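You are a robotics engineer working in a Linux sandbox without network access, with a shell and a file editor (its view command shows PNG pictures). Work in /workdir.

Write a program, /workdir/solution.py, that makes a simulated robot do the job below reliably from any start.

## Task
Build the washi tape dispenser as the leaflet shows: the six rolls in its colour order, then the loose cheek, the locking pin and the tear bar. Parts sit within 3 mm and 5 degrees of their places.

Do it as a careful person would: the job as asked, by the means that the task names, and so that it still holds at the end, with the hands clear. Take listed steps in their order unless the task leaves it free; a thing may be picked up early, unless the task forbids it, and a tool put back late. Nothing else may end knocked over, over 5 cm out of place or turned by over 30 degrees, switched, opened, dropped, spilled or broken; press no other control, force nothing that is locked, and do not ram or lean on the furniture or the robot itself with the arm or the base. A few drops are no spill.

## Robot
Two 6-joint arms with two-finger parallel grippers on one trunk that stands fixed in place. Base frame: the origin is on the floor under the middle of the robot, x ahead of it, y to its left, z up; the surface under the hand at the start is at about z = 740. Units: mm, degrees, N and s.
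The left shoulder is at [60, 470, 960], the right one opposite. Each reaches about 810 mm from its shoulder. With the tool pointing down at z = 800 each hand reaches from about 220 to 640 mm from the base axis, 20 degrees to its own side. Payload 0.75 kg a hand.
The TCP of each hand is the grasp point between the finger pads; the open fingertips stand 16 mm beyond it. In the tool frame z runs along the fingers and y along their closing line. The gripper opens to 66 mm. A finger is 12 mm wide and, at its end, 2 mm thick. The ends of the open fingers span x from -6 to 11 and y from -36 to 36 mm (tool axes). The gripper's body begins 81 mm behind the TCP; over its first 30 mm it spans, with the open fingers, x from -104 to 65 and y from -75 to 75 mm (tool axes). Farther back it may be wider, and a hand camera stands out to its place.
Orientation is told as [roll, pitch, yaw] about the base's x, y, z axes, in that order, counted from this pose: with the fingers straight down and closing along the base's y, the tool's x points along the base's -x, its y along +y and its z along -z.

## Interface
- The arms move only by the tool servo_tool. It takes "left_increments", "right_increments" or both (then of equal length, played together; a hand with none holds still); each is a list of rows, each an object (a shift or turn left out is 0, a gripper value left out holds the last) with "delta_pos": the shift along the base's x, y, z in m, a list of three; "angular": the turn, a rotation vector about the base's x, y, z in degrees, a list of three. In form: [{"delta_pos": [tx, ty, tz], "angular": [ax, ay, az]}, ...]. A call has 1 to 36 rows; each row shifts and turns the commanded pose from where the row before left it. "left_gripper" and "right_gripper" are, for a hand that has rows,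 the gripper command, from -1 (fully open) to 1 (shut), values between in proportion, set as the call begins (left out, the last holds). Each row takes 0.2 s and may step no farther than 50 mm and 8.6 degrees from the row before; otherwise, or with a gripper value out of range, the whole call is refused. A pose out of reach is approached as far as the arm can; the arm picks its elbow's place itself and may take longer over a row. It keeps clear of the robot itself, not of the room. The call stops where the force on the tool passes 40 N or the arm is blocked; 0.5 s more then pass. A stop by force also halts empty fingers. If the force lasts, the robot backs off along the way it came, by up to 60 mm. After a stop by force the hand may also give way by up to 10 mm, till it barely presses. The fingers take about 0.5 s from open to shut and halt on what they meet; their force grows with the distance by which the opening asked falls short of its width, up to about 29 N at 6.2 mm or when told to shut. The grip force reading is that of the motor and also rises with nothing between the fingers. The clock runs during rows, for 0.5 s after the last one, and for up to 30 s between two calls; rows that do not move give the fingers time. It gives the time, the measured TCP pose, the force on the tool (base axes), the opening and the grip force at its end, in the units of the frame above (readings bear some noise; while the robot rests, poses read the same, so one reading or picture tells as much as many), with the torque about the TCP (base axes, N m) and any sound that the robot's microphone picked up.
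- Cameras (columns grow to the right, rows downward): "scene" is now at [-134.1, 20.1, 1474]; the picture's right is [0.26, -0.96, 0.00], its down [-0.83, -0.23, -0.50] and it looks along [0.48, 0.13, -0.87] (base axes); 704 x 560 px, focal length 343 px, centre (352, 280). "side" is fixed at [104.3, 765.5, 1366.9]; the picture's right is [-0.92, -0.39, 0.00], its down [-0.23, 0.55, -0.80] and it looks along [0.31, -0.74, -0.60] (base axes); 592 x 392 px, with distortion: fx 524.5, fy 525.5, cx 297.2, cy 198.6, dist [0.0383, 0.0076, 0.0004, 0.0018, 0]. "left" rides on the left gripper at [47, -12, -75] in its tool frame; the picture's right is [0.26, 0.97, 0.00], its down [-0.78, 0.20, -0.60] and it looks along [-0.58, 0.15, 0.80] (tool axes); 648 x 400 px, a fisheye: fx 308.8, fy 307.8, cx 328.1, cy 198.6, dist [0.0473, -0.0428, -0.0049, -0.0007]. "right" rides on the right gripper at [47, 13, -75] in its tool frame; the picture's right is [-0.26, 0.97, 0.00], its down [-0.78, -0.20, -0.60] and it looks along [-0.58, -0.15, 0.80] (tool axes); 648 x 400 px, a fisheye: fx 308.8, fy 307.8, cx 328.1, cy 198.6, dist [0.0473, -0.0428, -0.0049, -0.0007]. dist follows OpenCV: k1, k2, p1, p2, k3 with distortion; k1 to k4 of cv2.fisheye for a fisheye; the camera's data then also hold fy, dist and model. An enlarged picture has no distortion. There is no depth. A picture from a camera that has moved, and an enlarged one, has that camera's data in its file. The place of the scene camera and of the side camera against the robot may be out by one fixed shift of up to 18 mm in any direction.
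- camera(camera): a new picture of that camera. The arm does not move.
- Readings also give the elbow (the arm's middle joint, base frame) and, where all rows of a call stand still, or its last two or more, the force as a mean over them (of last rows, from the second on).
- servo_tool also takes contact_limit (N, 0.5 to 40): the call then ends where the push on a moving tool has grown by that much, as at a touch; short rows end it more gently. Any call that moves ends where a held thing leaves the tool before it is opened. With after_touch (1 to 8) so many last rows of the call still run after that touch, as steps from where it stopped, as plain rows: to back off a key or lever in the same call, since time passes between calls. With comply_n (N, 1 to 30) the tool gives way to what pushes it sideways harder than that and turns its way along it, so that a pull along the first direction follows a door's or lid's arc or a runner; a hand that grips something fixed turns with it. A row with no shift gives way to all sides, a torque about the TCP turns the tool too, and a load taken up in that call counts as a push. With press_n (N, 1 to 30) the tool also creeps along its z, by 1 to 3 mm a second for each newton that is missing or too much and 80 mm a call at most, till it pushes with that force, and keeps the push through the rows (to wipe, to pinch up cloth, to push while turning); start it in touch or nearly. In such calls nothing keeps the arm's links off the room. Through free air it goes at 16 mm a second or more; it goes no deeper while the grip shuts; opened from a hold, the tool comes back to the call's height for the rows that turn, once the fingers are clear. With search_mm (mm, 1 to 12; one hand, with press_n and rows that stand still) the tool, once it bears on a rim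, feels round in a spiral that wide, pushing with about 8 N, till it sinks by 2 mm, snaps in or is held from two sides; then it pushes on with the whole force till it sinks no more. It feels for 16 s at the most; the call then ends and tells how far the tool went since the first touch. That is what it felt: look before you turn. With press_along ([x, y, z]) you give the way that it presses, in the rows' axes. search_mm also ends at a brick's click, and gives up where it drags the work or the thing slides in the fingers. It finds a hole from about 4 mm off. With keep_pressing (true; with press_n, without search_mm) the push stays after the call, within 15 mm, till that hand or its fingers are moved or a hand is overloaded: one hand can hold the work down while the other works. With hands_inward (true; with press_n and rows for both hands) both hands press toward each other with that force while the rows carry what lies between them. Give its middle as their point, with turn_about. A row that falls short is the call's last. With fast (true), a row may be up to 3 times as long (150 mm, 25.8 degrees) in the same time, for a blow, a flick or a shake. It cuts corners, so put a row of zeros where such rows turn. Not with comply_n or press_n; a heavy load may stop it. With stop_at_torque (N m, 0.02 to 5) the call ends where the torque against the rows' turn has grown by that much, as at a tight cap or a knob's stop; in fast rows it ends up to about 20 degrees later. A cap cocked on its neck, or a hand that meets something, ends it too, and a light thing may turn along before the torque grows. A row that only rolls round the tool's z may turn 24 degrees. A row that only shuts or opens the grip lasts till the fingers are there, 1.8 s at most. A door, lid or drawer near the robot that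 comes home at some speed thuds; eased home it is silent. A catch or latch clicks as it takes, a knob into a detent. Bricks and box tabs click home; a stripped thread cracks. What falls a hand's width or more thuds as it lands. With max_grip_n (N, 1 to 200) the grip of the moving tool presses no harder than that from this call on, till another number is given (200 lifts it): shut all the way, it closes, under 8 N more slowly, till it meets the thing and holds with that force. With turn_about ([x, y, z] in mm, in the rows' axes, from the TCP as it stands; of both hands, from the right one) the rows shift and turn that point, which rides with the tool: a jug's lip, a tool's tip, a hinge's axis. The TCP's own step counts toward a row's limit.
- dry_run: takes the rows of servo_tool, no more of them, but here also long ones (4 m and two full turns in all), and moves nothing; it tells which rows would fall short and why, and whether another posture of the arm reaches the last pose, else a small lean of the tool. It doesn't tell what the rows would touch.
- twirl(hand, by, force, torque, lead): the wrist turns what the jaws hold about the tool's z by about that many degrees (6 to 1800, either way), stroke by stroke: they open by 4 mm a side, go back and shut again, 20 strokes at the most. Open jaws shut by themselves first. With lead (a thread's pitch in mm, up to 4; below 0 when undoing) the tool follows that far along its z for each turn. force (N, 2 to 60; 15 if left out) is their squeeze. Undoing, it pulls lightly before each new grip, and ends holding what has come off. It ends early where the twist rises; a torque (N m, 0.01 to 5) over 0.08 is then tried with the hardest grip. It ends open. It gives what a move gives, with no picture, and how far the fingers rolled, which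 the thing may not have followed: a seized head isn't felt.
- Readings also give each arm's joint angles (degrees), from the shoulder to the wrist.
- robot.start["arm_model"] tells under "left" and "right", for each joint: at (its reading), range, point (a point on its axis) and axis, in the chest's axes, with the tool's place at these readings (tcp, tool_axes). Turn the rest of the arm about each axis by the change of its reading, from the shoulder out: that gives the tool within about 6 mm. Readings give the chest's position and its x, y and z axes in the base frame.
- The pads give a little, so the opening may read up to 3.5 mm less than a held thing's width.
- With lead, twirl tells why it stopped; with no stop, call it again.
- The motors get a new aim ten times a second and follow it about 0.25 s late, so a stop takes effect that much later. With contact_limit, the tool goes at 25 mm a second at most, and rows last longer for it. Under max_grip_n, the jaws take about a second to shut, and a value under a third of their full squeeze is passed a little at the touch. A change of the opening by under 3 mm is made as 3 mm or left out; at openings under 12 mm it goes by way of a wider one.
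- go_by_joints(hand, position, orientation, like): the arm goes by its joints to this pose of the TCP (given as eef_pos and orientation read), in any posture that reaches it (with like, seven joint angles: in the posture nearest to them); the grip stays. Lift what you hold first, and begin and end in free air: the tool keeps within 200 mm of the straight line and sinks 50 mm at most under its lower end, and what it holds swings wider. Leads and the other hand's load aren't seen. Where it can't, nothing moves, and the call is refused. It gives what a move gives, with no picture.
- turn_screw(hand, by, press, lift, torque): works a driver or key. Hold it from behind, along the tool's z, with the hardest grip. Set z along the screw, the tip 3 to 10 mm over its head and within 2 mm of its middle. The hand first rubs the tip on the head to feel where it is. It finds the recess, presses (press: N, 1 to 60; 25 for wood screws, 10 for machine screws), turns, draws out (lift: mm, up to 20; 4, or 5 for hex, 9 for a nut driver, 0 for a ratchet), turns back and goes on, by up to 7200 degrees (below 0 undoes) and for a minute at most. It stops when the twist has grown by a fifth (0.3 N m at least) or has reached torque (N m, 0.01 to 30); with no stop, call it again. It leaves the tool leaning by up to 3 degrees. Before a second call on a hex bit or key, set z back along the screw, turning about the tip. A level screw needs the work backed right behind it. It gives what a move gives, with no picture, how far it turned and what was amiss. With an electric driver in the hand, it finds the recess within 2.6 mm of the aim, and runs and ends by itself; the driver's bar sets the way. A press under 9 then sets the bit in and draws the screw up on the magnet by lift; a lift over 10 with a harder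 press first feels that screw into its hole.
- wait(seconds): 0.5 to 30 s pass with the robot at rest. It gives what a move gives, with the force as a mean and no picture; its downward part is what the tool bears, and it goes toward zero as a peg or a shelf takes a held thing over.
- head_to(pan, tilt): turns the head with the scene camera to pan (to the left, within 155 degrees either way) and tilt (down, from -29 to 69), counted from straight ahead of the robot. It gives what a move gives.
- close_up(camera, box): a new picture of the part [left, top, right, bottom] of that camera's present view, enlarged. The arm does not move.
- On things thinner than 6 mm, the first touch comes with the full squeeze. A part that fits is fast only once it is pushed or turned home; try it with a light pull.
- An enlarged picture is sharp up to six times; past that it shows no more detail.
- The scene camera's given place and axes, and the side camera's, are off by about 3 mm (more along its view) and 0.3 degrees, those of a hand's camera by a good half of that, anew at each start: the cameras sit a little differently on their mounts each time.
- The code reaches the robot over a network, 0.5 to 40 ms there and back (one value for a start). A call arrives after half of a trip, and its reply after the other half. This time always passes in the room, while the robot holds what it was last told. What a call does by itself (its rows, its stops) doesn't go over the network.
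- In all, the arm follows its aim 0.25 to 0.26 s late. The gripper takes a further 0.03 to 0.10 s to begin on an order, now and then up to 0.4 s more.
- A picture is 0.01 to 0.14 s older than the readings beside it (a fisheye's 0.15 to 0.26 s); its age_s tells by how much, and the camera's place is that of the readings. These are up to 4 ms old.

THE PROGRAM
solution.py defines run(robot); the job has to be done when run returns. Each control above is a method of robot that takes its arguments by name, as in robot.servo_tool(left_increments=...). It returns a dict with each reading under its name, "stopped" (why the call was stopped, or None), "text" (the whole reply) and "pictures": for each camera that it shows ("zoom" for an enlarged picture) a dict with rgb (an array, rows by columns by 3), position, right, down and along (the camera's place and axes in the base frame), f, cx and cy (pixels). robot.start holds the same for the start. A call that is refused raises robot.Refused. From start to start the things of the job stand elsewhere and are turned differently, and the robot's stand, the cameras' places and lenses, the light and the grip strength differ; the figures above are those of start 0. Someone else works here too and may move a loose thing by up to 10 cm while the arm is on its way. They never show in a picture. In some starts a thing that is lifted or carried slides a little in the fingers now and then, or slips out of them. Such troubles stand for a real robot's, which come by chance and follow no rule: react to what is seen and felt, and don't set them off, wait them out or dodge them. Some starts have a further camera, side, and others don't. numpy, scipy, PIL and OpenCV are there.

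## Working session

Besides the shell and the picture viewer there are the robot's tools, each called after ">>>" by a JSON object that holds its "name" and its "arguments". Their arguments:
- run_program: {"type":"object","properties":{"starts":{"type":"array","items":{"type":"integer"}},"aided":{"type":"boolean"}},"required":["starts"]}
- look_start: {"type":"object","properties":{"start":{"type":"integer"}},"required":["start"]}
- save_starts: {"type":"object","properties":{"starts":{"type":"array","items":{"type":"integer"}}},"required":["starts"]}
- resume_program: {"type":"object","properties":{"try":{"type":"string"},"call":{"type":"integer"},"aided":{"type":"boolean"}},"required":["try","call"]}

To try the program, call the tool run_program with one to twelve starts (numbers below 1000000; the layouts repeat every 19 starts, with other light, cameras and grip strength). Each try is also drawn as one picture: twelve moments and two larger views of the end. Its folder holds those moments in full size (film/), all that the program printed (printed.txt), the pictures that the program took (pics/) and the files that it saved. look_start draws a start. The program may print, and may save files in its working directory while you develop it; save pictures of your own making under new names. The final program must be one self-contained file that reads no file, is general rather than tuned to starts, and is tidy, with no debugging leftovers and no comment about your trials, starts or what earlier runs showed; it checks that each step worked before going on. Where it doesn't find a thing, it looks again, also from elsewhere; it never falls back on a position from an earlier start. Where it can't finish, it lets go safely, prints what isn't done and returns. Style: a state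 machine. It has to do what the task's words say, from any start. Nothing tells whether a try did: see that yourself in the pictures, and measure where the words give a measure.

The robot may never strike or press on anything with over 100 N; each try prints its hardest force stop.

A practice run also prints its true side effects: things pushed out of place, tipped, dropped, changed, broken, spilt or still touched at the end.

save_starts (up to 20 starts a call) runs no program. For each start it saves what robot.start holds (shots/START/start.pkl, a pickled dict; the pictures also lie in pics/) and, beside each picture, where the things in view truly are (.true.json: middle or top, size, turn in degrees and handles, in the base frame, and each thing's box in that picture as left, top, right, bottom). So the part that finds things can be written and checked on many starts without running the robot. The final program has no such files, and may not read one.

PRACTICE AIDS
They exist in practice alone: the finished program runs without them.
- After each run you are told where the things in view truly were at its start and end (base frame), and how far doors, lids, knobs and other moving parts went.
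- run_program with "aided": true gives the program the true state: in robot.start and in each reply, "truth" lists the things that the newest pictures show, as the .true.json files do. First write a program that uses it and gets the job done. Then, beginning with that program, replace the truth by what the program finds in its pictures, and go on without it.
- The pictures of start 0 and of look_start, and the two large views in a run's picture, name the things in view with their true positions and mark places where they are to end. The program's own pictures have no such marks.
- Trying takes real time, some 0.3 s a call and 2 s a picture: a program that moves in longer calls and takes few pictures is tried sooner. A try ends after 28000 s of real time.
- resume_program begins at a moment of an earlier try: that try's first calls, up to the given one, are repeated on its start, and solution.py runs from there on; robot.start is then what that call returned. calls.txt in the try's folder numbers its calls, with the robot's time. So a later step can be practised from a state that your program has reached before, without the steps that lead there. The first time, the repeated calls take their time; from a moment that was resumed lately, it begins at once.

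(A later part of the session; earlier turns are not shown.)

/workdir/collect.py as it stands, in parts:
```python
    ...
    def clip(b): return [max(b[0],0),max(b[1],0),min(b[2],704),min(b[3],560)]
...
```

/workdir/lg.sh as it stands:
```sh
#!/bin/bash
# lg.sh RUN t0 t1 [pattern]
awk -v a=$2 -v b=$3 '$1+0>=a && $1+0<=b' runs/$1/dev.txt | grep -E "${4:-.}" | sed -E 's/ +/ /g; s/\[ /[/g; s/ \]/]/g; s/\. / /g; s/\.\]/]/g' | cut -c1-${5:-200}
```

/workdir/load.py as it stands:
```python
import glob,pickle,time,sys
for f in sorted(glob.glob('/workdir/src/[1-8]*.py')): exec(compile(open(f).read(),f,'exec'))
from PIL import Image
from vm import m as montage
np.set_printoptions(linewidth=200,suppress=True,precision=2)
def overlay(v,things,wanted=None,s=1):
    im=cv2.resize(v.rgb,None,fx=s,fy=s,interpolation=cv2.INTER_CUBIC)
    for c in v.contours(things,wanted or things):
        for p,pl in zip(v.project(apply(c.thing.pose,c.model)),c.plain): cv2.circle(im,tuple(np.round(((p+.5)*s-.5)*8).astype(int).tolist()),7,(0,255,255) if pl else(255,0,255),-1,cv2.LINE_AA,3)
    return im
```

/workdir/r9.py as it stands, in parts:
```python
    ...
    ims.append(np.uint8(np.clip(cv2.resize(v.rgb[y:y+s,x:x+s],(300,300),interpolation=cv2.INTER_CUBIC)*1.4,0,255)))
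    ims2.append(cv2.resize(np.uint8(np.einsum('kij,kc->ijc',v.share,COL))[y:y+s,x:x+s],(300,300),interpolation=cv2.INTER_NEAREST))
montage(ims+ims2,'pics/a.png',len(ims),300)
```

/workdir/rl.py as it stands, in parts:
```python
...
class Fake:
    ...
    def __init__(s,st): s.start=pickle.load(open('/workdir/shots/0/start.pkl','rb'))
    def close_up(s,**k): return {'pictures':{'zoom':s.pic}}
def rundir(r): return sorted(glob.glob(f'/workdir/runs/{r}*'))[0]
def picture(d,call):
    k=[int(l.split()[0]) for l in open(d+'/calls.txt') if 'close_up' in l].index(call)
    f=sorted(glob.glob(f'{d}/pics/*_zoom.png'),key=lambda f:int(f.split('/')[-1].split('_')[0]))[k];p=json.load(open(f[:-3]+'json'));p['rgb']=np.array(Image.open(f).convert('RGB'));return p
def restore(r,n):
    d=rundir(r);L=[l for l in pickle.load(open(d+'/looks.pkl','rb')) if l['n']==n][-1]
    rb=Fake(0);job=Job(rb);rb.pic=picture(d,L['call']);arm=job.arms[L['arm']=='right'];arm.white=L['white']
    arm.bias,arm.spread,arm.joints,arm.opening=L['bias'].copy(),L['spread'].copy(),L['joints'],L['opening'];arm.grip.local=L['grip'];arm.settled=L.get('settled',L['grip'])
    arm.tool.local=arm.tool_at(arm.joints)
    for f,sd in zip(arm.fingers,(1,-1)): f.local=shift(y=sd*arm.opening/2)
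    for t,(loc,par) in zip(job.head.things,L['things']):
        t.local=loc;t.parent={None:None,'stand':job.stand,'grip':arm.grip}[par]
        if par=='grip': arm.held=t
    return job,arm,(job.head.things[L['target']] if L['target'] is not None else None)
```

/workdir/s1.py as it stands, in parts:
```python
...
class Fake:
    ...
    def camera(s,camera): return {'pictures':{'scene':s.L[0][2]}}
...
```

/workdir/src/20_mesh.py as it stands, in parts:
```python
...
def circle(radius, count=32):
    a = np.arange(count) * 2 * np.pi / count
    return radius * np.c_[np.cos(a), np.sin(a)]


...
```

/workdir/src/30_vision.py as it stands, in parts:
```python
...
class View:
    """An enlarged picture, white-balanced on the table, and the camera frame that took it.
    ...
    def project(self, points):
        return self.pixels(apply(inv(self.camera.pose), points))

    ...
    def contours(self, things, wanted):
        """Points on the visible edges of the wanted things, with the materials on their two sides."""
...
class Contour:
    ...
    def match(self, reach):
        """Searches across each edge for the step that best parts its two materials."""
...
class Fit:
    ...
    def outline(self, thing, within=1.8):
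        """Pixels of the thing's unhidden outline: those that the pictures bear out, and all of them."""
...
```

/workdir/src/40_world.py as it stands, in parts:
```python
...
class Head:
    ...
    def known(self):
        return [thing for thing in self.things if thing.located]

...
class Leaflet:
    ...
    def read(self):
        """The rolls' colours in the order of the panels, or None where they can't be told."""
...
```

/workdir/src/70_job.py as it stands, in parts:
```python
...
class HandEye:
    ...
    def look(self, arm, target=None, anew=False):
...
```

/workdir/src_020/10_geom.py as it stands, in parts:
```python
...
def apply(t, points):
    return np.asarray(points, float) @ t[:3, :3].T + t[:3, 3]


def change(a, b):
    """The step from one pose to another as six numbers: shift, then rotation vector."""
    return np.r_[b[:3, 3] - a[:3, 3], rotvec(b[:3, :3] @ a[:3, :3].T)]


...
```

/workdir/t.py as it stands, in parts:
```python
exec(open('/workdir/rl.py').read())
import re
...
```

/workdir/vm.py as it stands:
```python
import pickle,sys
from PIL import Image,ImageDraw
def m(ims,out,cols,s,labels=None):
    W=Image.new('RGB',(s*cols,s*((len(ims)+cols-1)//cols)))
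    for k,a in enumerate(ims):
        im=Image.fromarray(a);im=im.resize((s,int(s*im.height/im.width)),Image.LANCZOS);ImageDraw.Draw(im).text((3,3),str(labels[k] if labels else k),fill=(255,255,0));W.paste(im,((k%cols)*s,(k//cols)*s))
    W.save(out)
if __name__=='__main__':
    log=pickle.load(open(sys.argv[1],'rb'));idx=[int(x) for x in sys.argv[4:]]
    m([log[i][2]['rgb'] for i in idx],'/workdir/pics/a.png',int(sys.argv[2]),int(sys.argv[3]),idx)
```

```bash
cd /workdir; python3 - <<'E'
import re
s=open('rl.py').read()
s=s.replace("""    def close_up(s,**k): return {'pictures':{'zoom':s.pic}}""","""    def close_up(s,camera,**k): return {'pictures':{'zoom':s.pic if camera!='scene' else s.scene()}}""")
s=s.replace("rb.pic=picture(d,L['call']);","rb.pic=picture(d,L['call']);rb.scene=lambda:picture(d,L['call']+1);")
s=s.replace("    return job,arm,(job","""    if 'head' in L:
        h=job.head;h.mount.local,h.camera.local,h.white=L['head'];h.enlarged=lambda pts:View(rb.scene(),h.camera,h.white)
    return job,arm,(job""")
open('rl.py','w').write(s)
E
cat > r10.py <<'E'
# r10.py x0 y0 size RUN:n ... : replay; raw+quality overlay and material map (fit kept even if rejected)
exec(open('/workdir/rl.py').read())
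COL=np.array([(200,200,200),(0,0,0),(0,128,128),(230,170,110),(110,50,20),(255,255,0),(0,0,255),(200,200,0),(255,0,0),(0,255,0),(160,0,200),(255,128,0)],float)
x,y,s=map(int,sys.argv[1:4]);ims=[];_r=refit;keep={}
def refit(views,things,wanted,free,*a,**k):
    f=_r(views,things,wanted,free,*a,**k);keep.update({fr:fr.local for fr in free});print(' refit',[(w.name,np.round(f.outline(w)).tolist()) for w in wanted]);return f
for a in sys.argv[4:]:
    keep.clear();r,n=a.split(':');job,arm,target=restore(r,int(n));g,t0=arm.grip.local,arm.tool.local
    try: job.eye.look(arm,target,True)
    except Trouble as e:
        print(e)
        for fr in keep: fr.local=keep[fr]
    view=arm.picture();things=job.head.known()+arm.fingers
    k=500/s;im=np.uint8(np.clip(cv2.resize(view.rgb[y:y+s,x:x+s],(500,500),interpolation=cv2.INTER_CUBIC)*1.4,0,255))
    for c in view.contours(things,[t for t in job.head.known() if t.name!='deck']):
        c.match(3)
        for p,q,pl,o in zip(view.project(apply(c.thing.pose,c.model)),c.quality,c.plain,c.open):
            cv2.circle(im,tuple(np.round(((p+.5-(x,y))*k-.5)*8).astype(int).tolist()),10,(0,255,255) if pl else (0,0,255) if not o else (int(255*(1-q)),int(255*q),0),-1,cv2.LINE_AA,3)
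    ims+=[im,cv2.resize(np.uint8(np.einsum('kij,kc->ijc',view.share,COL))[y:y+s,x:x+s],(500,500),interpolation=cv2.INTER_NEAREST)];print(a,change(g,arm.grip.local),change(t0,arm.tool.local))
montage(ims,'pics/a.png',2,500)
E
python3 r10.py 220 90 400 022_start43:32
```

```text
 refit [('stand', [256.0, 638.0]), ('blue roll', [169.0, 195.0]), ('yellow roll', [187.0, 207.0]), ('red roll', [229.0, 294.0])]
the stand is not where it was
022_start43:32 [0. 0. 0. 0. 0. 0.] [-4.5   5.6   2.66 -0.01 -0.95 -0.61]
```

View /workdir/pics/a.png

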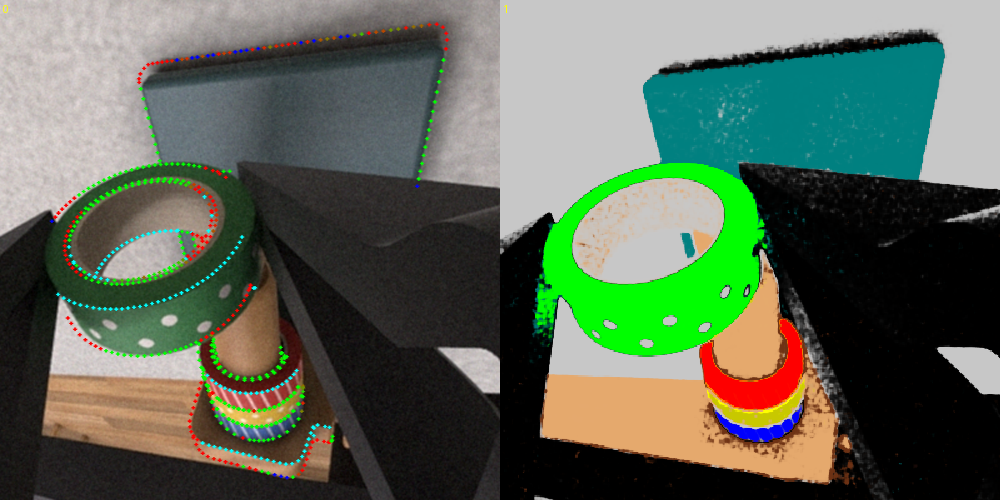

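```bash
cd /workdir; ./lg.sh 022_start52 950 1400 'look|TROUBLE|plan|inspect|feel' 230 | head -60
```

```text
 956.4 feel True 6 [-0.3 -0.1 -0.3 -0.1 -0 0] F [0.5, 0.2, 1.6]
 962.4 feel True 4 [-0.1 -0.2 -0.4 -0.1 0.1 -0.1] F [4.5, -1.9, -3.7]
 975.9 look 92 c737 | sta 0.94/2372 | tea 0.45/212 || grip [-1.6 2.1 -0.9 0 2 0.2] tool [-0.2 -4.2 -0.6 0 -0.4 0.4] at [-12.4 -37.6 83.9] [0.6 2.5 -0.1] w 3.4
 983.2 feel True 3 [0.2 0.4 -0.8 -0 -0.1 0.1] F [6.5, -9.0, -3.1]
 983.2 look 93 c742 | sta 0.93/2379 | tea 0.27/110 || grip [-0 -3 0.1 -0 -0.2 -0.5] tool [-0.6 -0 -0.4 0.2 0.1 0] at [-12.9 -34.6 66.8] [-0 -0.1 0.5] w 3.4
 983.2 TROUBLE Trouble('the tear bar is not seen in the left hand')
1001.6 feel True 13 [-1.1 0.2 0.5 0.2 0.1 0] F [-6.3, 7.4, -1.6]
1013.1 inspect 94 blue roll [-0.2 0 0] yellow roll [-1 0 0] red roll [-1.7 0 0] green roll [-1 -0 -0] purple roll [0.4 -0 -0] orange roll [-0.3 0 0] cheek [-0.1 -0 -0] pin [0.3 0.3 0]
1013.1 plan left 0.6 stand [-12.5 -32 45] lean 0 12 cpu 1.3
1026.0 look 95 c765 | sta 0.94/2315 | tea 0.45/215 || grip [8.9 -0.1 0.8 0 0.4 0.8] tool [-0.4 -3.4 -0.6 0.2 -0.3 0.4] at [-23.8 -40.9 88.5] [0.5 0.3 -1.1] w 3.4
1037.1 feel True 6 [-0.4 0.9 0.3 0 -0 0.1] F [-5.4, 5.9, -0.7]
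1037.1 look 96 c773 | sta 0.94/2325 | tea 0.29/135 || grip [-6.5 1.7 -6.7 -0 0.3 -0.5] tool [-0.3 -0.1 -0.5 0 -0.1 0.1] at [-8.5 -29.5 75.7] [-0 0.3 0.6] w 3.4
1037.1 TROUBLE Trouble('the tear bar is not seen in the left hand')
1049.3 feel True 7 [0.5 0.4 1.6 0.2 -0.1 -0.1] F [-0.2, 0.1, -3.8]
1061.0 inspect 97 blue roll [-0.2 0 0] yellow roll [-1 0 0] red roll [-1.7 0 0] green roll [-1.1 -0 -0] purple roll [0.4 -0 -0] orange roll [-0.3 0 0] cheek [-0.1 -0 -0] pin [0.3 0.3 0]
1061.0 plan left 0.6 stand [-12.5 -32 45] lean 1 12 cpu 1.4
1074.1 look 98 c790 | sta 0.95/2354 | tea 0.42/203 || grip [-2.3 1.3 4.8 0 -0.1 0] tool [-0.3 -2.4 -0.7 0.1 -0.2 0.2] at [-11.6 -39.1 89.5] [0.5 -0.3 -0.5] w 3.4
1087.6 feel True 8 [-1.4 3 -5.1 0.4 0.4 -0.1] F [2.0, -1.5, -1.2]
1087.6 look 99 c800 | sta 0.91/2397 | tea 0.23/83 || grip [0.1 0.1 0 0 -0.1 0.1] tool [0 -0.4 -0.2 0.1 -0.1 0.2] at [-15.1 -29.8 62.5] [0.4 0.4 -0.1] w 3.4
1087.6 TROUBLE Trouble('the tear bar is not seen in the left hand')
1101.7 feel True 9 [1.1 0.5 1.6 0 -0.2 -0.2] F [-5.6, 7.3, -2.7]
1113.5 inspect 100 blue roll [-0.3 0 0] yellow roll [-1 0 0] red roll [-1.7 0 0] green roll [-1.1 -0 -0] purple roll [0.4 -0 -0] orange roll [-0.3 0 0] cheek [-0.1 -0 -0] pin [0.3 0.3 0]
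1113.5 plan left 0.6 stand [-12.5 -32 45] lean 1 12 cpu 1.4
1126.4 look 101 c819 | sta 0.95/2309 | tea 0.42/206 || grip [-0.6 0.2 2 -0 -0.3 0.3] tool [-0.2 -2.2 1.1 -0.1 -0.2 0.2] at [-14.2 -40.2 92] [0.4 -0.8 -0.4] w 3.4
1140.7 feel True 9 [-0.1 0.1 -1.7 -0 0.1 -0.2] F [5.7, -8.2, -3.1]
1140.7 look 102 c830 | sta 0.93/2379 | tea 0.33/137 || grip [0.1 0.1 0 -0 -0.2 -0.1] tool [-0.2 0.1 -1.5 0.2 -0 0.1] at [-12.7 -31.8 64.7] [0.2 -0.1 -0.1] w 3.4
1140.7 TROUBLE Trouble('the tear bar is not seen in the left hand')
1159.3 feel True 13 [-0 -0.4 -0.1 0 0.2 0.1] F [-6.2, 7.9, -1.5]
1171.0 inspect 103 blue roll [-0.3 0 0] yellow roll [-1 0 0] red roll [-1.7 0 0] green roll [-1.1 -0 -0] purple roll [0.4 -0 -0] orange roll [-0.3 0 0] cheek [-0.1 -0 -0] pin [0.3 0.3 0]
1171.0 plan left 0.6 stand [-12.5 -32 45] lean 0 12 cpu 1.7
1184.4 look 104 c853 | sta 0.93/2345 | tea 0.34/168 || grip [-0.1 0.6 -0 0 0 0] tool [-0.3 -1.9 -0 0.1 -0.2 0.1] at [-15.9 -36.9 91.3] [0.5 -0.3 -0.3] w 3.4
1184.4 TROUBLE Trouble('the tear bar is not seen in the left hand')
1200.4 inspect 105 blue roll [-0.2 0 0] yellow roll [-1 0 0] red roll [-1.6 0 -0] green roll [-1.1 -0 -0] purple roll [0.4 -0 -0] orange roll [-0.3 0 0] cheek [-0.1 -0 -0] pin [0.3 0.3 0]
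1200.4 plan left 0.6 stand [-12.5 -32 45] lean 1 12 cpu 1.6
1213.8 look 106 c863 | sta 0.95/2347 | tea 0.40/178 || grip [0.1 -0.4 0 -0 0.1 0] tool [-0.4 -1.9 0.5 0 -0.1 0.1] at [-14 -40.1 94.3] [0.2 -0.1 -0.4] w 3.4
1229.5 feel True 10 [-0.7 0.8 -1 0.2 0.2 0.1] F [-4.3, 5.9, -0.2]
1229.5 look 107 c875 | sta 0.93/2357 | tea 0.29/117 || grip [-0.1 -0 -0 -0 0.1 0] tool [0.1 -0 -1.2 0.2 -0.1 0.1] at [-13.7 -31.3 65.7] [0.3 0.3 0.2] w 3.4
1229.5 TROUBLE Trouble('the tear bar is not seen in the left hand')
1245.9 feel False 11 [-0.8 1.6 -7.9 0.3 0.1 -0] F [1.6, -1.0, -1.3]
1256.2 feel True 8 [0.7 -0.7 0.8 0.1 0 0] F [0.7, -1.9, -2.8]
1268.4 inspect 108 blue roll [-0.3 0 0] yellow roll [-1 0 0] red roll [-1.7 0 0] green roll [-1.1 -0 -0] purple roll [0.4 -0 -0] orange roll [-0.3 0 0] cheek [-0.1 -0 -0] pin [0.3 0.3 0]
1305.2 TROUBLE Trouble('the tear bar is not to be found')
1305.2 inspect 109 blue roll [-0.2 0 0] yellow roll [-1 0 0] red roll [-1.7 0 0] green roll [-1.1 -0 -0] purple roll [0.4 -0 -0] orange roll [-0.3 0 0] cheek [0 -0 -0] pin [0.3 0.3 0]
1345.3 TROUBLE Trouble('the tear bar is not to be found')
1345.3 inspect 111 blue roll [-0.2 0 0] yellow roll [-1 0 0] red roll [-1.6 0 0] green roll [-1.1 -0 -0] purple roll [0.5 -0 -0] orange roll [-0.3 0 0] cheek [0 -0 -0] pin [0.3 0.2 0]
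```

```bash
cd /workdir; ls runs/022_start52/o09[2-3]*; python3 - <<'E'
exec(open('/workdir/load.py').read())
ims=[np.array(Image.open(f).convert('RGB')) for f in ['runs/022_start52/o092_left.jpg','runs/022_start52/o092_z.jpg','runs/022_start52/o093_left.jpg','runs/022_start52/o093_z.jpg']]
montage(ims,'pics/a.png',2,560)
E
```

```text
runs/022_start52/o092_left.jpg
runs/022_start52/o092_z.jpg
runs/022_start52/o093_left.jpg
runs/022_start52/o093_z.jpg
```

View /workdir/pics/a.png

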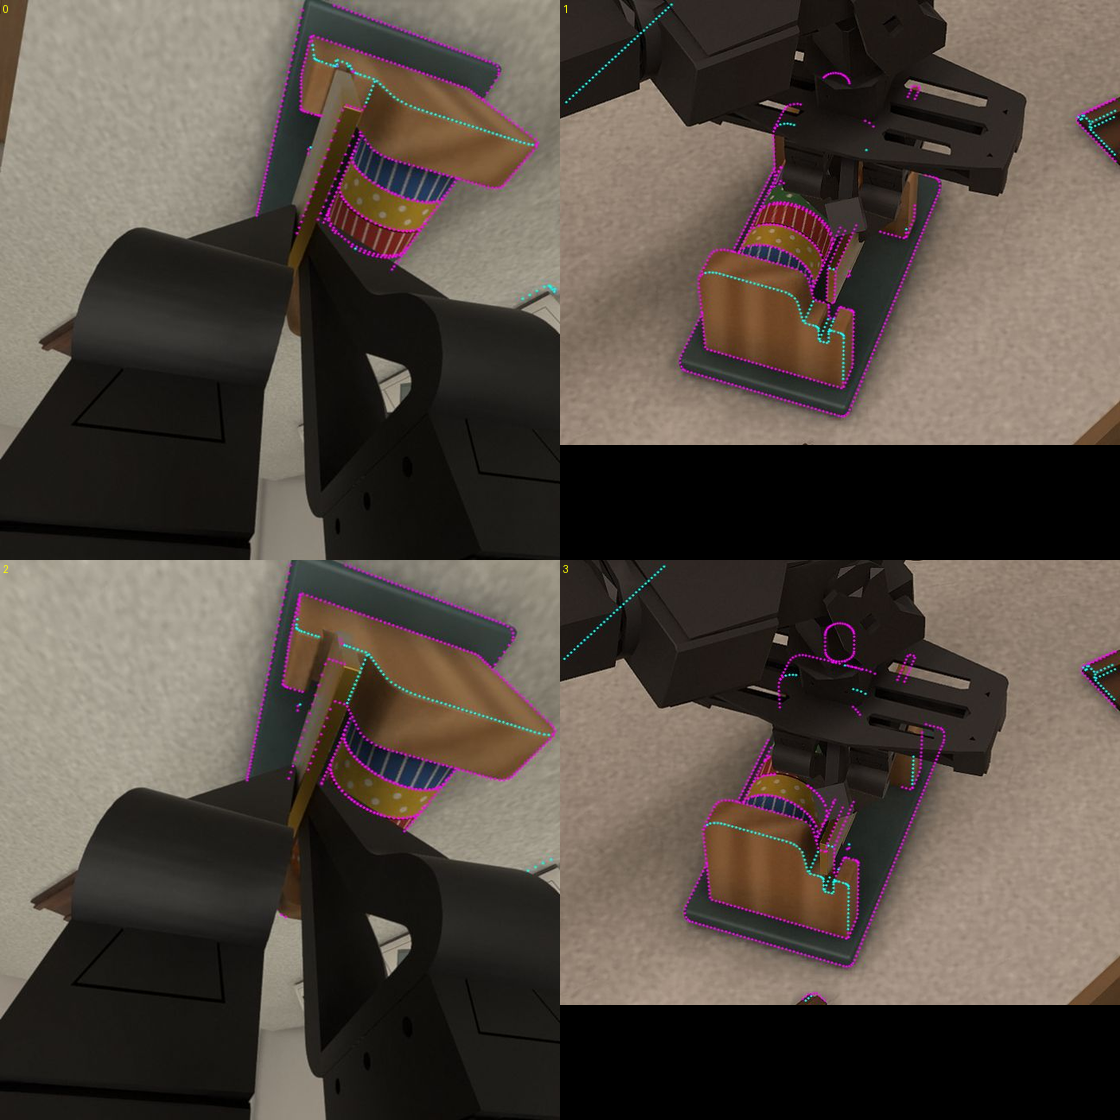

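```bash
cd /workdir; python3 r10.py 290 40 280 022_start52:92 022_start52:93; for s in 38 40 41 42 45 47 50 54 55 56; do echo $s; awk '/== carry tear bar/{f=1} f' runs/022_start$s/dev.txt | grep -E 'look' | sed -E 's/ +/ /g; s/\[ /[/g; s/ \]/]/g; s/\. / /g; s/\.\]/]/g; s/sta [^|]*//; s/tool \[[^]]*\]//' | cut -c8-140; done
```

```text
 refit [('stand', [2372.0, 2510.0]), ('blue roll', [270.0, 275.0]), ('yellow roll', [590.0, 593.0]), ('red roll', [431.0, 472.0]), ('green roll', [203.0, 235.0]), ('purple roll', [47.0, 55.0]), ('orange roll', [20.0, 20.0]), ('cheek', [145.0, 153.0]), ('pin', [0.0, 0.0])]
 refit [('tear bar', [211.0, 459.0])]
022_start52:92 [-1.37  1.92 -1.2   0.01  1.99  0.16] [-0.22 -4.25 -0.6   0.04 -0.37  0.44]
 refit [('stand', [2380.0, 2541.0]), ('blue roll', [290.0, 295.0]), ('yellow roll', [466.0, 513.0]), ('red roll', [187.0, 249.0]), ('green roll', [30.0, 30.0]), ('purple roll', [0.0, 0.0]), ('orange roll', [0.0, 0.0]), ('cheek', [83.0, 85.0]), ('pin', [0.0, 0.0])]
 refit [('tear bar', [109.0, 400.0])]
the tear bar is not seen in the left hand
022_start52:93 [ 0.55 -1.93  3.09 -0.   -4.5  -1.06] [-0.58 -0.01 -0.42  0.16  0.13  0.02]
38
look 79 c631 | | tea 0.67/324 || grip [0.1 -0.4 -0 -0 0.2 0.1]  at [-16.9 -38.3 95.1] [-1.8 -0.9 179.9] w 3.4
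look 80 c640 | | tea 0.75/276 || grip [-0.3 -0 -0 -0 0.1 0]  at [-13.9 -31.3 68.8] [-0.2 -0.9 179.7] w 3.4
look 81 c644 | | tea 0.70/275 || grip [0.1 -0 -0 0 0 0]  at [-12.7 -31.1 68.4] [0.2 0.1 179.8] w 3.4
look 82 c650 | | tea 0.68/250 || grip [-0.2 0.1 0 0 -0.1 0]  at [-12.3 -31.7 58.9] [-0.1 -0.1 179.9] w 3.4
look 83 c654 | | tea 0.67/227 || grip [0.4 -0 0 -0 0.1 -0.1]  at [-12.4 -31.9 53.1] [0.3 -0.1 -179.7] w 3.4
look 84 c658 | | tea 0.61/191 || grip [0.1 0.2 0 0 0 0.1]  at [-11.5 -31.7 45.1] [-0.2 -0.2 179.7] w 3.4
40
look 80 c612 | | tea 0.81/523 || grip [-0.2 -0.2 -0.4 -0 0.5 -0.3]  at [-11.9 -39.4 92.5] [0.1 0.2 0.4] w 3.1
look 81 c619 | | tea 0.77/436 || grip [-0 0.1 -0.3 -0 -0.2 -0.3]  at [-12.4 -31.2 67.6] [0.2 -0.3 0.4] w 3.1
look 82 c624 | | tea 0.81/473 || grip [-0.2 -0.4 0.3 0 0.8 0.4]  at [-12 -31.4 60.8] [0.1 0.6 -0.2] w 3.1
look 83 c629 | | tea 0.77/496 || grip [-0.1 0.4 -0.1 -0 -0.5 -0]  at [-12.9 -32 53.3] [-0.1 -0.2 0.1] w 3.1
look 84 c634 | | tea 0.83/542 || grip [0.3 -0.2 0 -0 0.2 0.2]  at [-12.4 -32.5 45] [0.1 -0 -0.1] w 3.1
41
look 91 c733 | | tea 0.83/469 || grip [-0.1 0.8 0.2 -0 3 0.3]  at [-12 -37.3 90.3] [0 2.1 -0.2] w 3.5
look 92 c741 | | tea 0.82/373 || grip [0.3 -0.2 -0 -0 0.4 -0.1]  at [-12.8 -31.7 67.4] [0.1 0.3 0.1] w 3.5
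look 93 c746 | | tea 0.76/328 || grip [-0.3 0.3 -0 0 -0 0.1]  at [-12.4 -31.9 60.1] [0.1 0.1 -0.1] w 3.5
look 94 c750 | | tea 0.80/328 || grip [0.1 -0.1 0.1 0 -0 0.1]  at [-12.6 -32.5 52.4] [-0 0 -0.1] w 3.5
look 95 c754 | | tea 0.80/343 || grip [-0.1 0.2 -0 -0 0.2 -0]  at [-11.6 -32.2 45.1] [0 -0.2 0.1] w 3.5
42
look 100 c826 | | tea 0.79/664 || grip [-2.3 -2.2 -2.1 -0.5 1 0.3]  at [-12.7 -41.2 95.1] [-2.4 1.9 179.6] w 3.2
look 101 c833 | | tea 0.81/680 || grip [0.3 -0.2 0 -0 0 0.1]  at [-8.6 -37 77.6] [-2.7 0.1 179.8] w 3.2
look 102 c841 | | tea 0.66/484 || grip [0.9 0 -4.9 -0.3 1.4 -1]  at [-8.6 -30.6 70.2] [2.4 0.7 -178.9] w 3.2
look 103 c846 | | tea 0.78/588 || grip [-1 -0.1 5.3 -0.4 -2.1 1.7]  at [-16.2 -32.6 64.9] [3.4 1.5 178.5] w 3.2
look 104 c851 | | tea 0.79/585 || grip [0.3 0.1 -0.2 -0 -0.2 -0.1]  at [-12.4 -32 68.5] [0.1 -0.1 -179.8] w 3.2
look 105 c859 | | tea 0.76/530 || grip [0 -0.5 0.5 0 -0.1 0.3]  at [-10.8 -30.1 55.6] [-0.4 0.3 179.8] w 3.2
look 106 c864 | | tea 0.80/565 || grip [-0 0.4 -0.2 -0 0.2 -0]  at [-13.1 -32.1 59.2] [-0.1 -0.3 180] w 3.2
look 107 c871 | | tea 0.75/527 || grip [-0 -0.6 0.2 0 0.2 0.1]  at [-12.1 -31.1 51.2] [-0.4 0.6 180] w 3.2
look 108 c878 | | tea 0.76/520 || grip [0.3 0.3 0 0 -0.5 -0.1]  at [-13 -31.9 46.3] [0.7 0.4 179.9] w 3.2
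45
look 90 c646 | | tea 0.88/783 || grip [0.3 -0 -0.7 -0 -0 -0.1]  at [-11.8 -43.3 95.1] [-0.2 0.2 179.7] w 3.2
look 91 c658 | | tea 0.82/631 || grip [-0 -0.2 -0.4 -0 0.1 0]  at [-13 -32.1 69] [-0.4 0.1 179.9] w 3.2
look 92 c665 | | tea 0.81/617 || grip [-0.1 -0.1 -0 0 -0.3 -0.1]  at [-13.4 -33.4 59.7] [-0.6 -0.2 -179.8] w 3.2
look 93 c671 | | tea 0.82/603 || grip [0.1 0.2 0.2 -0 0.4 -0]  at [-12.8 -31.9 58.2] [-0.5 -0.1 179.8] w 3.2
look 94 c677 | | tea 0.83/607 || grip [0.1 0 -0.2 -0 0.3 -0.1]  at [-12 -32.8 59.7] [0.2 -0.7 -179.7] w 3.2
look 95 c685 | | tea 0.79/545 || grip [-0.2 -0.1 0.3 0 -0.6 0.6]  at [-12 -31.7 52.8] [0.7 -0.1 179.4] w 3.2
look 96 c690 | | tea 0.73/486 || grip [0.2 0.3 0.1 -0 0.2 -0.1]  at [-11.6 -32 43.8] [0.7 0.2 -179.8] w 3.2
47
look 92 c750 | | tea 0.83/453 || grip [1.5 1.1 -2.1 -0.1 0.7 -0.6]  at [-17.4 -35.8 98] [0.7 2.5 0.6] w 3.2
look 93 c758 | | tea 0.76/342 || grip [-0.1 -0.3 0 -0 -0.1 0.5]  at [-14.2 -31.8 68.4] [0 -0.1 -0.3] w 3.2
look 94 c761 | | tea 0.80/360 || grip [-0.1 0.1 0.1 0 0.2 -0.1]  at [-12.5 -30.7 68] [0.1 0.2 0.1] w 3.2
look 95 c766 | | tea 0.76/367 || grip [-0 -0 -0.1 0 -0.4 0.3]  at [-11.8 -31.9 60.8] [0.1 -0.7 -0.3] w 3.2
look 96 c770 | | tea 0.71/350 || grip [0.1 -0.1 0 -0 0 0.1]  at [-12.7 -31.9 52] [0 0 -0.3] w 3.2
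look 97 c774 | | tea 0.74/335 || grip [-0.1 0.2 -0 0 -0 -0.1]  at [-11.7 -31.6 45.9] [0.3 -0.2 0] w 3.2
look 99 c790 | tea 0.82/209 || grip  w 14.2
look 100 c793 | tea 0.87/385 || grip  w 14.2
look 101 c811 | | tea 0.73/348 || grip [0.5 1.1 -0.2 -0 -0.5 0.3]  at [-12.6 -31.1 52.5] [0.2 -0.6 -0.1] w 3.2
look 102 c815 | | tea 0.72/312 || grip [-0.1 0 0 -0 0 0]  at [-13.6 -31.6 45.9] [0.2 0.1 0] w 3.2
50
look 76 c605 | | tea 0.81/694 || grip [-3 -1.7 -1.3 -0.4 1.2 0.5]  at [-5.8 -40.6 91] [-4.5 -0.5 179.3] w 3.4
look 77 c612 | | tea 0.67/576 || grip [1 -0.8 -6.4 -0.5 1.2 -0.9]  at [-10.8 -40 94.9] [3.6 -0.9 -179.6] w 3.4
look 78 c625 | | tea 0.83/616 || grip [-0.8 0.4 4.8 -0.2 -1.1 0.9]  at [-15.6 -33.5 65.8] [1.5 0.2 178.8] w 3.4
look 79 c631 | | tea 0.81/587 || grip [0 -0.1 0.1 -0 0.2 -0.2]  at [-12.2 -31.3 65.8] [0.8 0.5 -180] w 3.4
look 80 c635 | | tea 0.80/576 || grip [0.3 0.7 -0.1 0 0.3 -0.3]  at [-12.6 -31.8 60.8] [0.4 0.5 -179.9] w 3.4
look 81 c640 | | tea 0.73/475 || grip [-0.1 -1.4 0.2 0 0.3 0.3]  at [-12 -31.2 53.2] [-0.3 0.1 179.9] w 3.4
look 82 c647 | | tea 0.81/520 || grip [0.1 0.5 0.2 0 -0.8 1.3]  at [-12.6 -31.8 46] [1.2 0.6 179.2] w 3.4
54
look 84 c705 | | tea 0.79/748 || grip [-0.9 -0.1 -1.6 -0.7 -1.2 1]  at [-10 -40 90.3] [0.9 1.3 179.2] w 3.3
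look 85 c712 | | tea 0.82/607 || grip [-0.1 -0.4 0.1 -0 0.2 0]  at [-12.2 -31.6 67.6] [-0.3 0 179.9] w 3.3
look 86 c719 | | tea 0.79/562 || grip [0.1 -0 0.2 0 -0.5 0.1]  at [-11.4 -31.9 58.1] [0.5 0.3 179.7] w 3.3
look 87 c725 | | tea 0.79/563 || grip [-0.1 0.2 -0.2 -0 0.2 -0.2]  at [-12.4 -31.7 57.8] [0.4 -0.1 -179.9] w 3.3
look 88 c731 | | tea 0.82/599 || grip [-0 -0.1 -0 -0 0.1 -0]  at [-12.7 -32 62.4] [-0.1 -0 180] w 3.3
look 89 c737 | | tea 0.80/579 || grip [0.1 0.1 0 0 -0.1 0]  at [-12.6 -31.4 59.7] [0 -0.1 179.7] w 3.3
look 90 c742 | | tea 0.76/529 || grip [-0.5 -0.2 0.4 0 0.3 0.6]  at [-13 -30.9 52.2] [-0.6 -0.1 179.4] w 3.3
look 91 c748 | | tea 0.80/562 || grip [0.8 0.4 -0.2 0 0.4 -0]  at [-13.6 -32.3 51.5] [-0.1 0.1 179.6] w 3.3
look 92 c755 | | tea 0.81/567 || grip [-0.1 -0.1 0.1 0 -0 -0]  at [-15.2 -32.6 50.8] [0.2 0.6 179.5] w 3.6
look 93 c763 | | tea 0.83/557 || grip [0.3 -0 -0.2 -0 -0.5 -0.3]  at [-13.1 -31.1 45.7] [-0.6 -0.1 -179.9] w 3.3
55
look 86 c693 | | tea 0.72/620 || grip [-3.9 -0.6 -2.4 -0.3 1.7 0.5]  at [-12.3 -42.2 93.5] [-4.5 0.9 179.7] w 3.3
look 87 c703 | | tea 0.84/615 || grip [0.8 0.1 -0 -0 0.3 0.1]  at [-12.7 -32.4 68.2] [-0.6 -0.1 179.5] w 3.3
look 88 c708 | | tea 0.80/572 || grip [-0.3 0.1 0.1 0 -0.5 -0.1]  at [-12.2 -31.7 59.6] [0.9 -0.1 179.9] w 3.3
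look 89 c716 | | tea 0.72/498 || grip [-0.3 -0.1 0 0 -0.1 -0.2]  at [-11.7 -31.8 52] [0.1 0.1 -179.7] w 3.3
look 90 c721 | | tea 0.77/493 || grip [0.3 0.2 -0.1 -0 0.2 0.2]  at [-12.7 -32.1 44.7] [-0.1 0.8 179.9] w 3.3
56
look 82 c661 | | tea 0.82/605 || grip [-2.3 -1 -2.6 -0.3 0.6 0.5]  at [-12.3 -44.9 96.1] [-1.1 2.1 179.7] w 3.2
look 83 c672 | | tea 0.79/504 || grip [0.6 -0.1 0 -0 0.5 0]  at [-11.8 -31.1 67.9] [-0.6 -0.2 180] w 3.2
look 84 c679 | | tea 0.79/491 || grip [-0.1 -0.1 0.1 0 0.1 0.2]  at [-12.8 -31.9 61.4] [-0.3 -0 179.6] w 3.2
look 85 c684 | | tea 0.81/431 || grip [0.1 0.2 0.1 0 -0.1 0.3]  at [-12.3 -31.9 52.6] [0.1 -0.1 179.5] w 3.2
look 86 c691 | | tea 0.78/410 || grip [0.1 -0.2 0 -0 0.3 0]  at [-13.2 -31.7 46.3] [-0.6 0 179.7] w 3.2
```

View /workdir/pics/a.png

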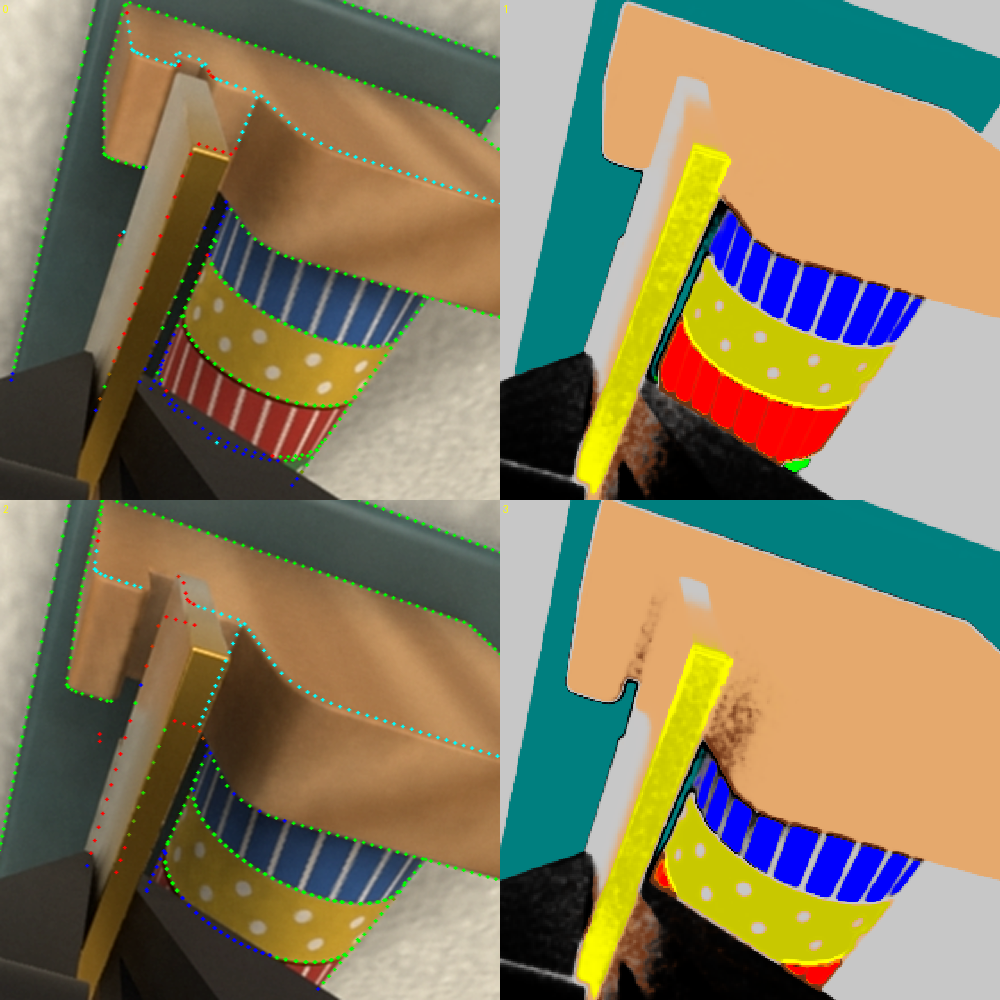

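```bash
cd /workdir; grep -E 'look 10[0-4] ' runs/022_start42/dev.txt | sed -E 's/ +/ /g'; grep -E 'look 7[6-9] ' runs/022_start50/dev.txt | sed -E 's/ +/ /g';  python3 - <<'E'
exec(open('/workdir/load.py').read())
ims=[np.array(Image.open(f).convert('RGB')) for n in (100,102,103) for f in sorted(glob.glob(f'runs/022_start42/o{n:03d}_*'))]
montage(ims[::2]+ims[1::2],'pics/a.png',3,430)
E
```

```text
1131.1 look 100 c826 | sta 0.89/1433 | tea 0.79/664 || grip [-2.3 -2.2 -2.1 -0.5 1. 0.3] tool [-1. -1.3 0.4 -0. -0.6 -0.1] at [-12.7 -41.2 95.1] [ -2.4 1.9 179.6] w 3.2
1138.3 look 101 c833 | sta 0.93/1347 | tea 0.81/680 || grip [ 0.3 -0.2 0. -0. 0. 0.1] tool [ 0.8 -0.3 -0.7 0.1 0.4 0.1] at [ -8.6 -37. 77.6] [ -2.7 0.1 179.8] w 3.2
1146.8 look 102 c841 | sta 0.92/1426 | tea 0.66/484 || grip [ 0.9 0. -4.9 -0.3 1.4 -1. ] tool [-0.9 0.7 -2. 0.2 0.4 -0.2] at [ -8.6 -30.6 70.2] [ 2.4 0.7 -178.9] w 3.2
1154.3 look 103 c846 | sta 0.90/1243 | tea 0.78/588 || grip [-1. -0.1 5.3 -0.4 -2.1 1.7] tool [ 1. -0.8 1.8 -0.2 -0.3 0.2] at [-16.2 -32.6 64.9] [ 3.4 1.5 178.5] w 3.2
1159.5 look 104 c851 | sta 0.92/1298 | tea 0.79/585 || grip [ 0.3 0.1 -0.2 -0. -0.2 -0.1] tool [-0. -0.1 -0.5 -0. -0. -0. ] at [-12.4 -32. 68.5] [ 0.1 -0.1 -179.8] w 3.2
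 855.3 look 76 c605 | sta 0.90/1379 | tea 0.81/694 || grip [-3. -1.7 -1.3 -0.4 1.2 0.5] tool [ 2.2 2.1 -3.3 1.2 1.2 0.2] at [ -5.8 -40.6 91. ] [ -4.5 -0.5 179.3] w 3.4
 865.2 look 77 c612 | sta 0.91/1296 | tea 0.67/576 || grip [ 1. -0.8 -6.4 -0.5 1.2 -0.9] tool [-0.9 1. -3.5 0.2 0.3 0.1] at [-10.8 -40. 94.9] [ 3.6 -0.9 -179.6] w 3.4
 881.5 look 78 c625 | sta 0.95/1271 | tea 0.83/616 || grip [-0.8 0.4 4.8 -0.2 -1.1 0.9] tool [ 1.3 -1.1 1.1 0.1 0.3 -0.1] at [-15.6 -33.5 65.8] [ 1.5 0.2 178.8] w 3.4
 888.0 look 79 c631 | sta 0.92/1289 | tea 0.81/587 || grip [ 0. -0.1 0.1 -0. 0.2 -0.2] tool [ 0.3 0. -0.3 0. 0.2 -0.1] at [-12.2 -31.3 65.8] [ 0.8 0.5 -180. ] w 3.4
```

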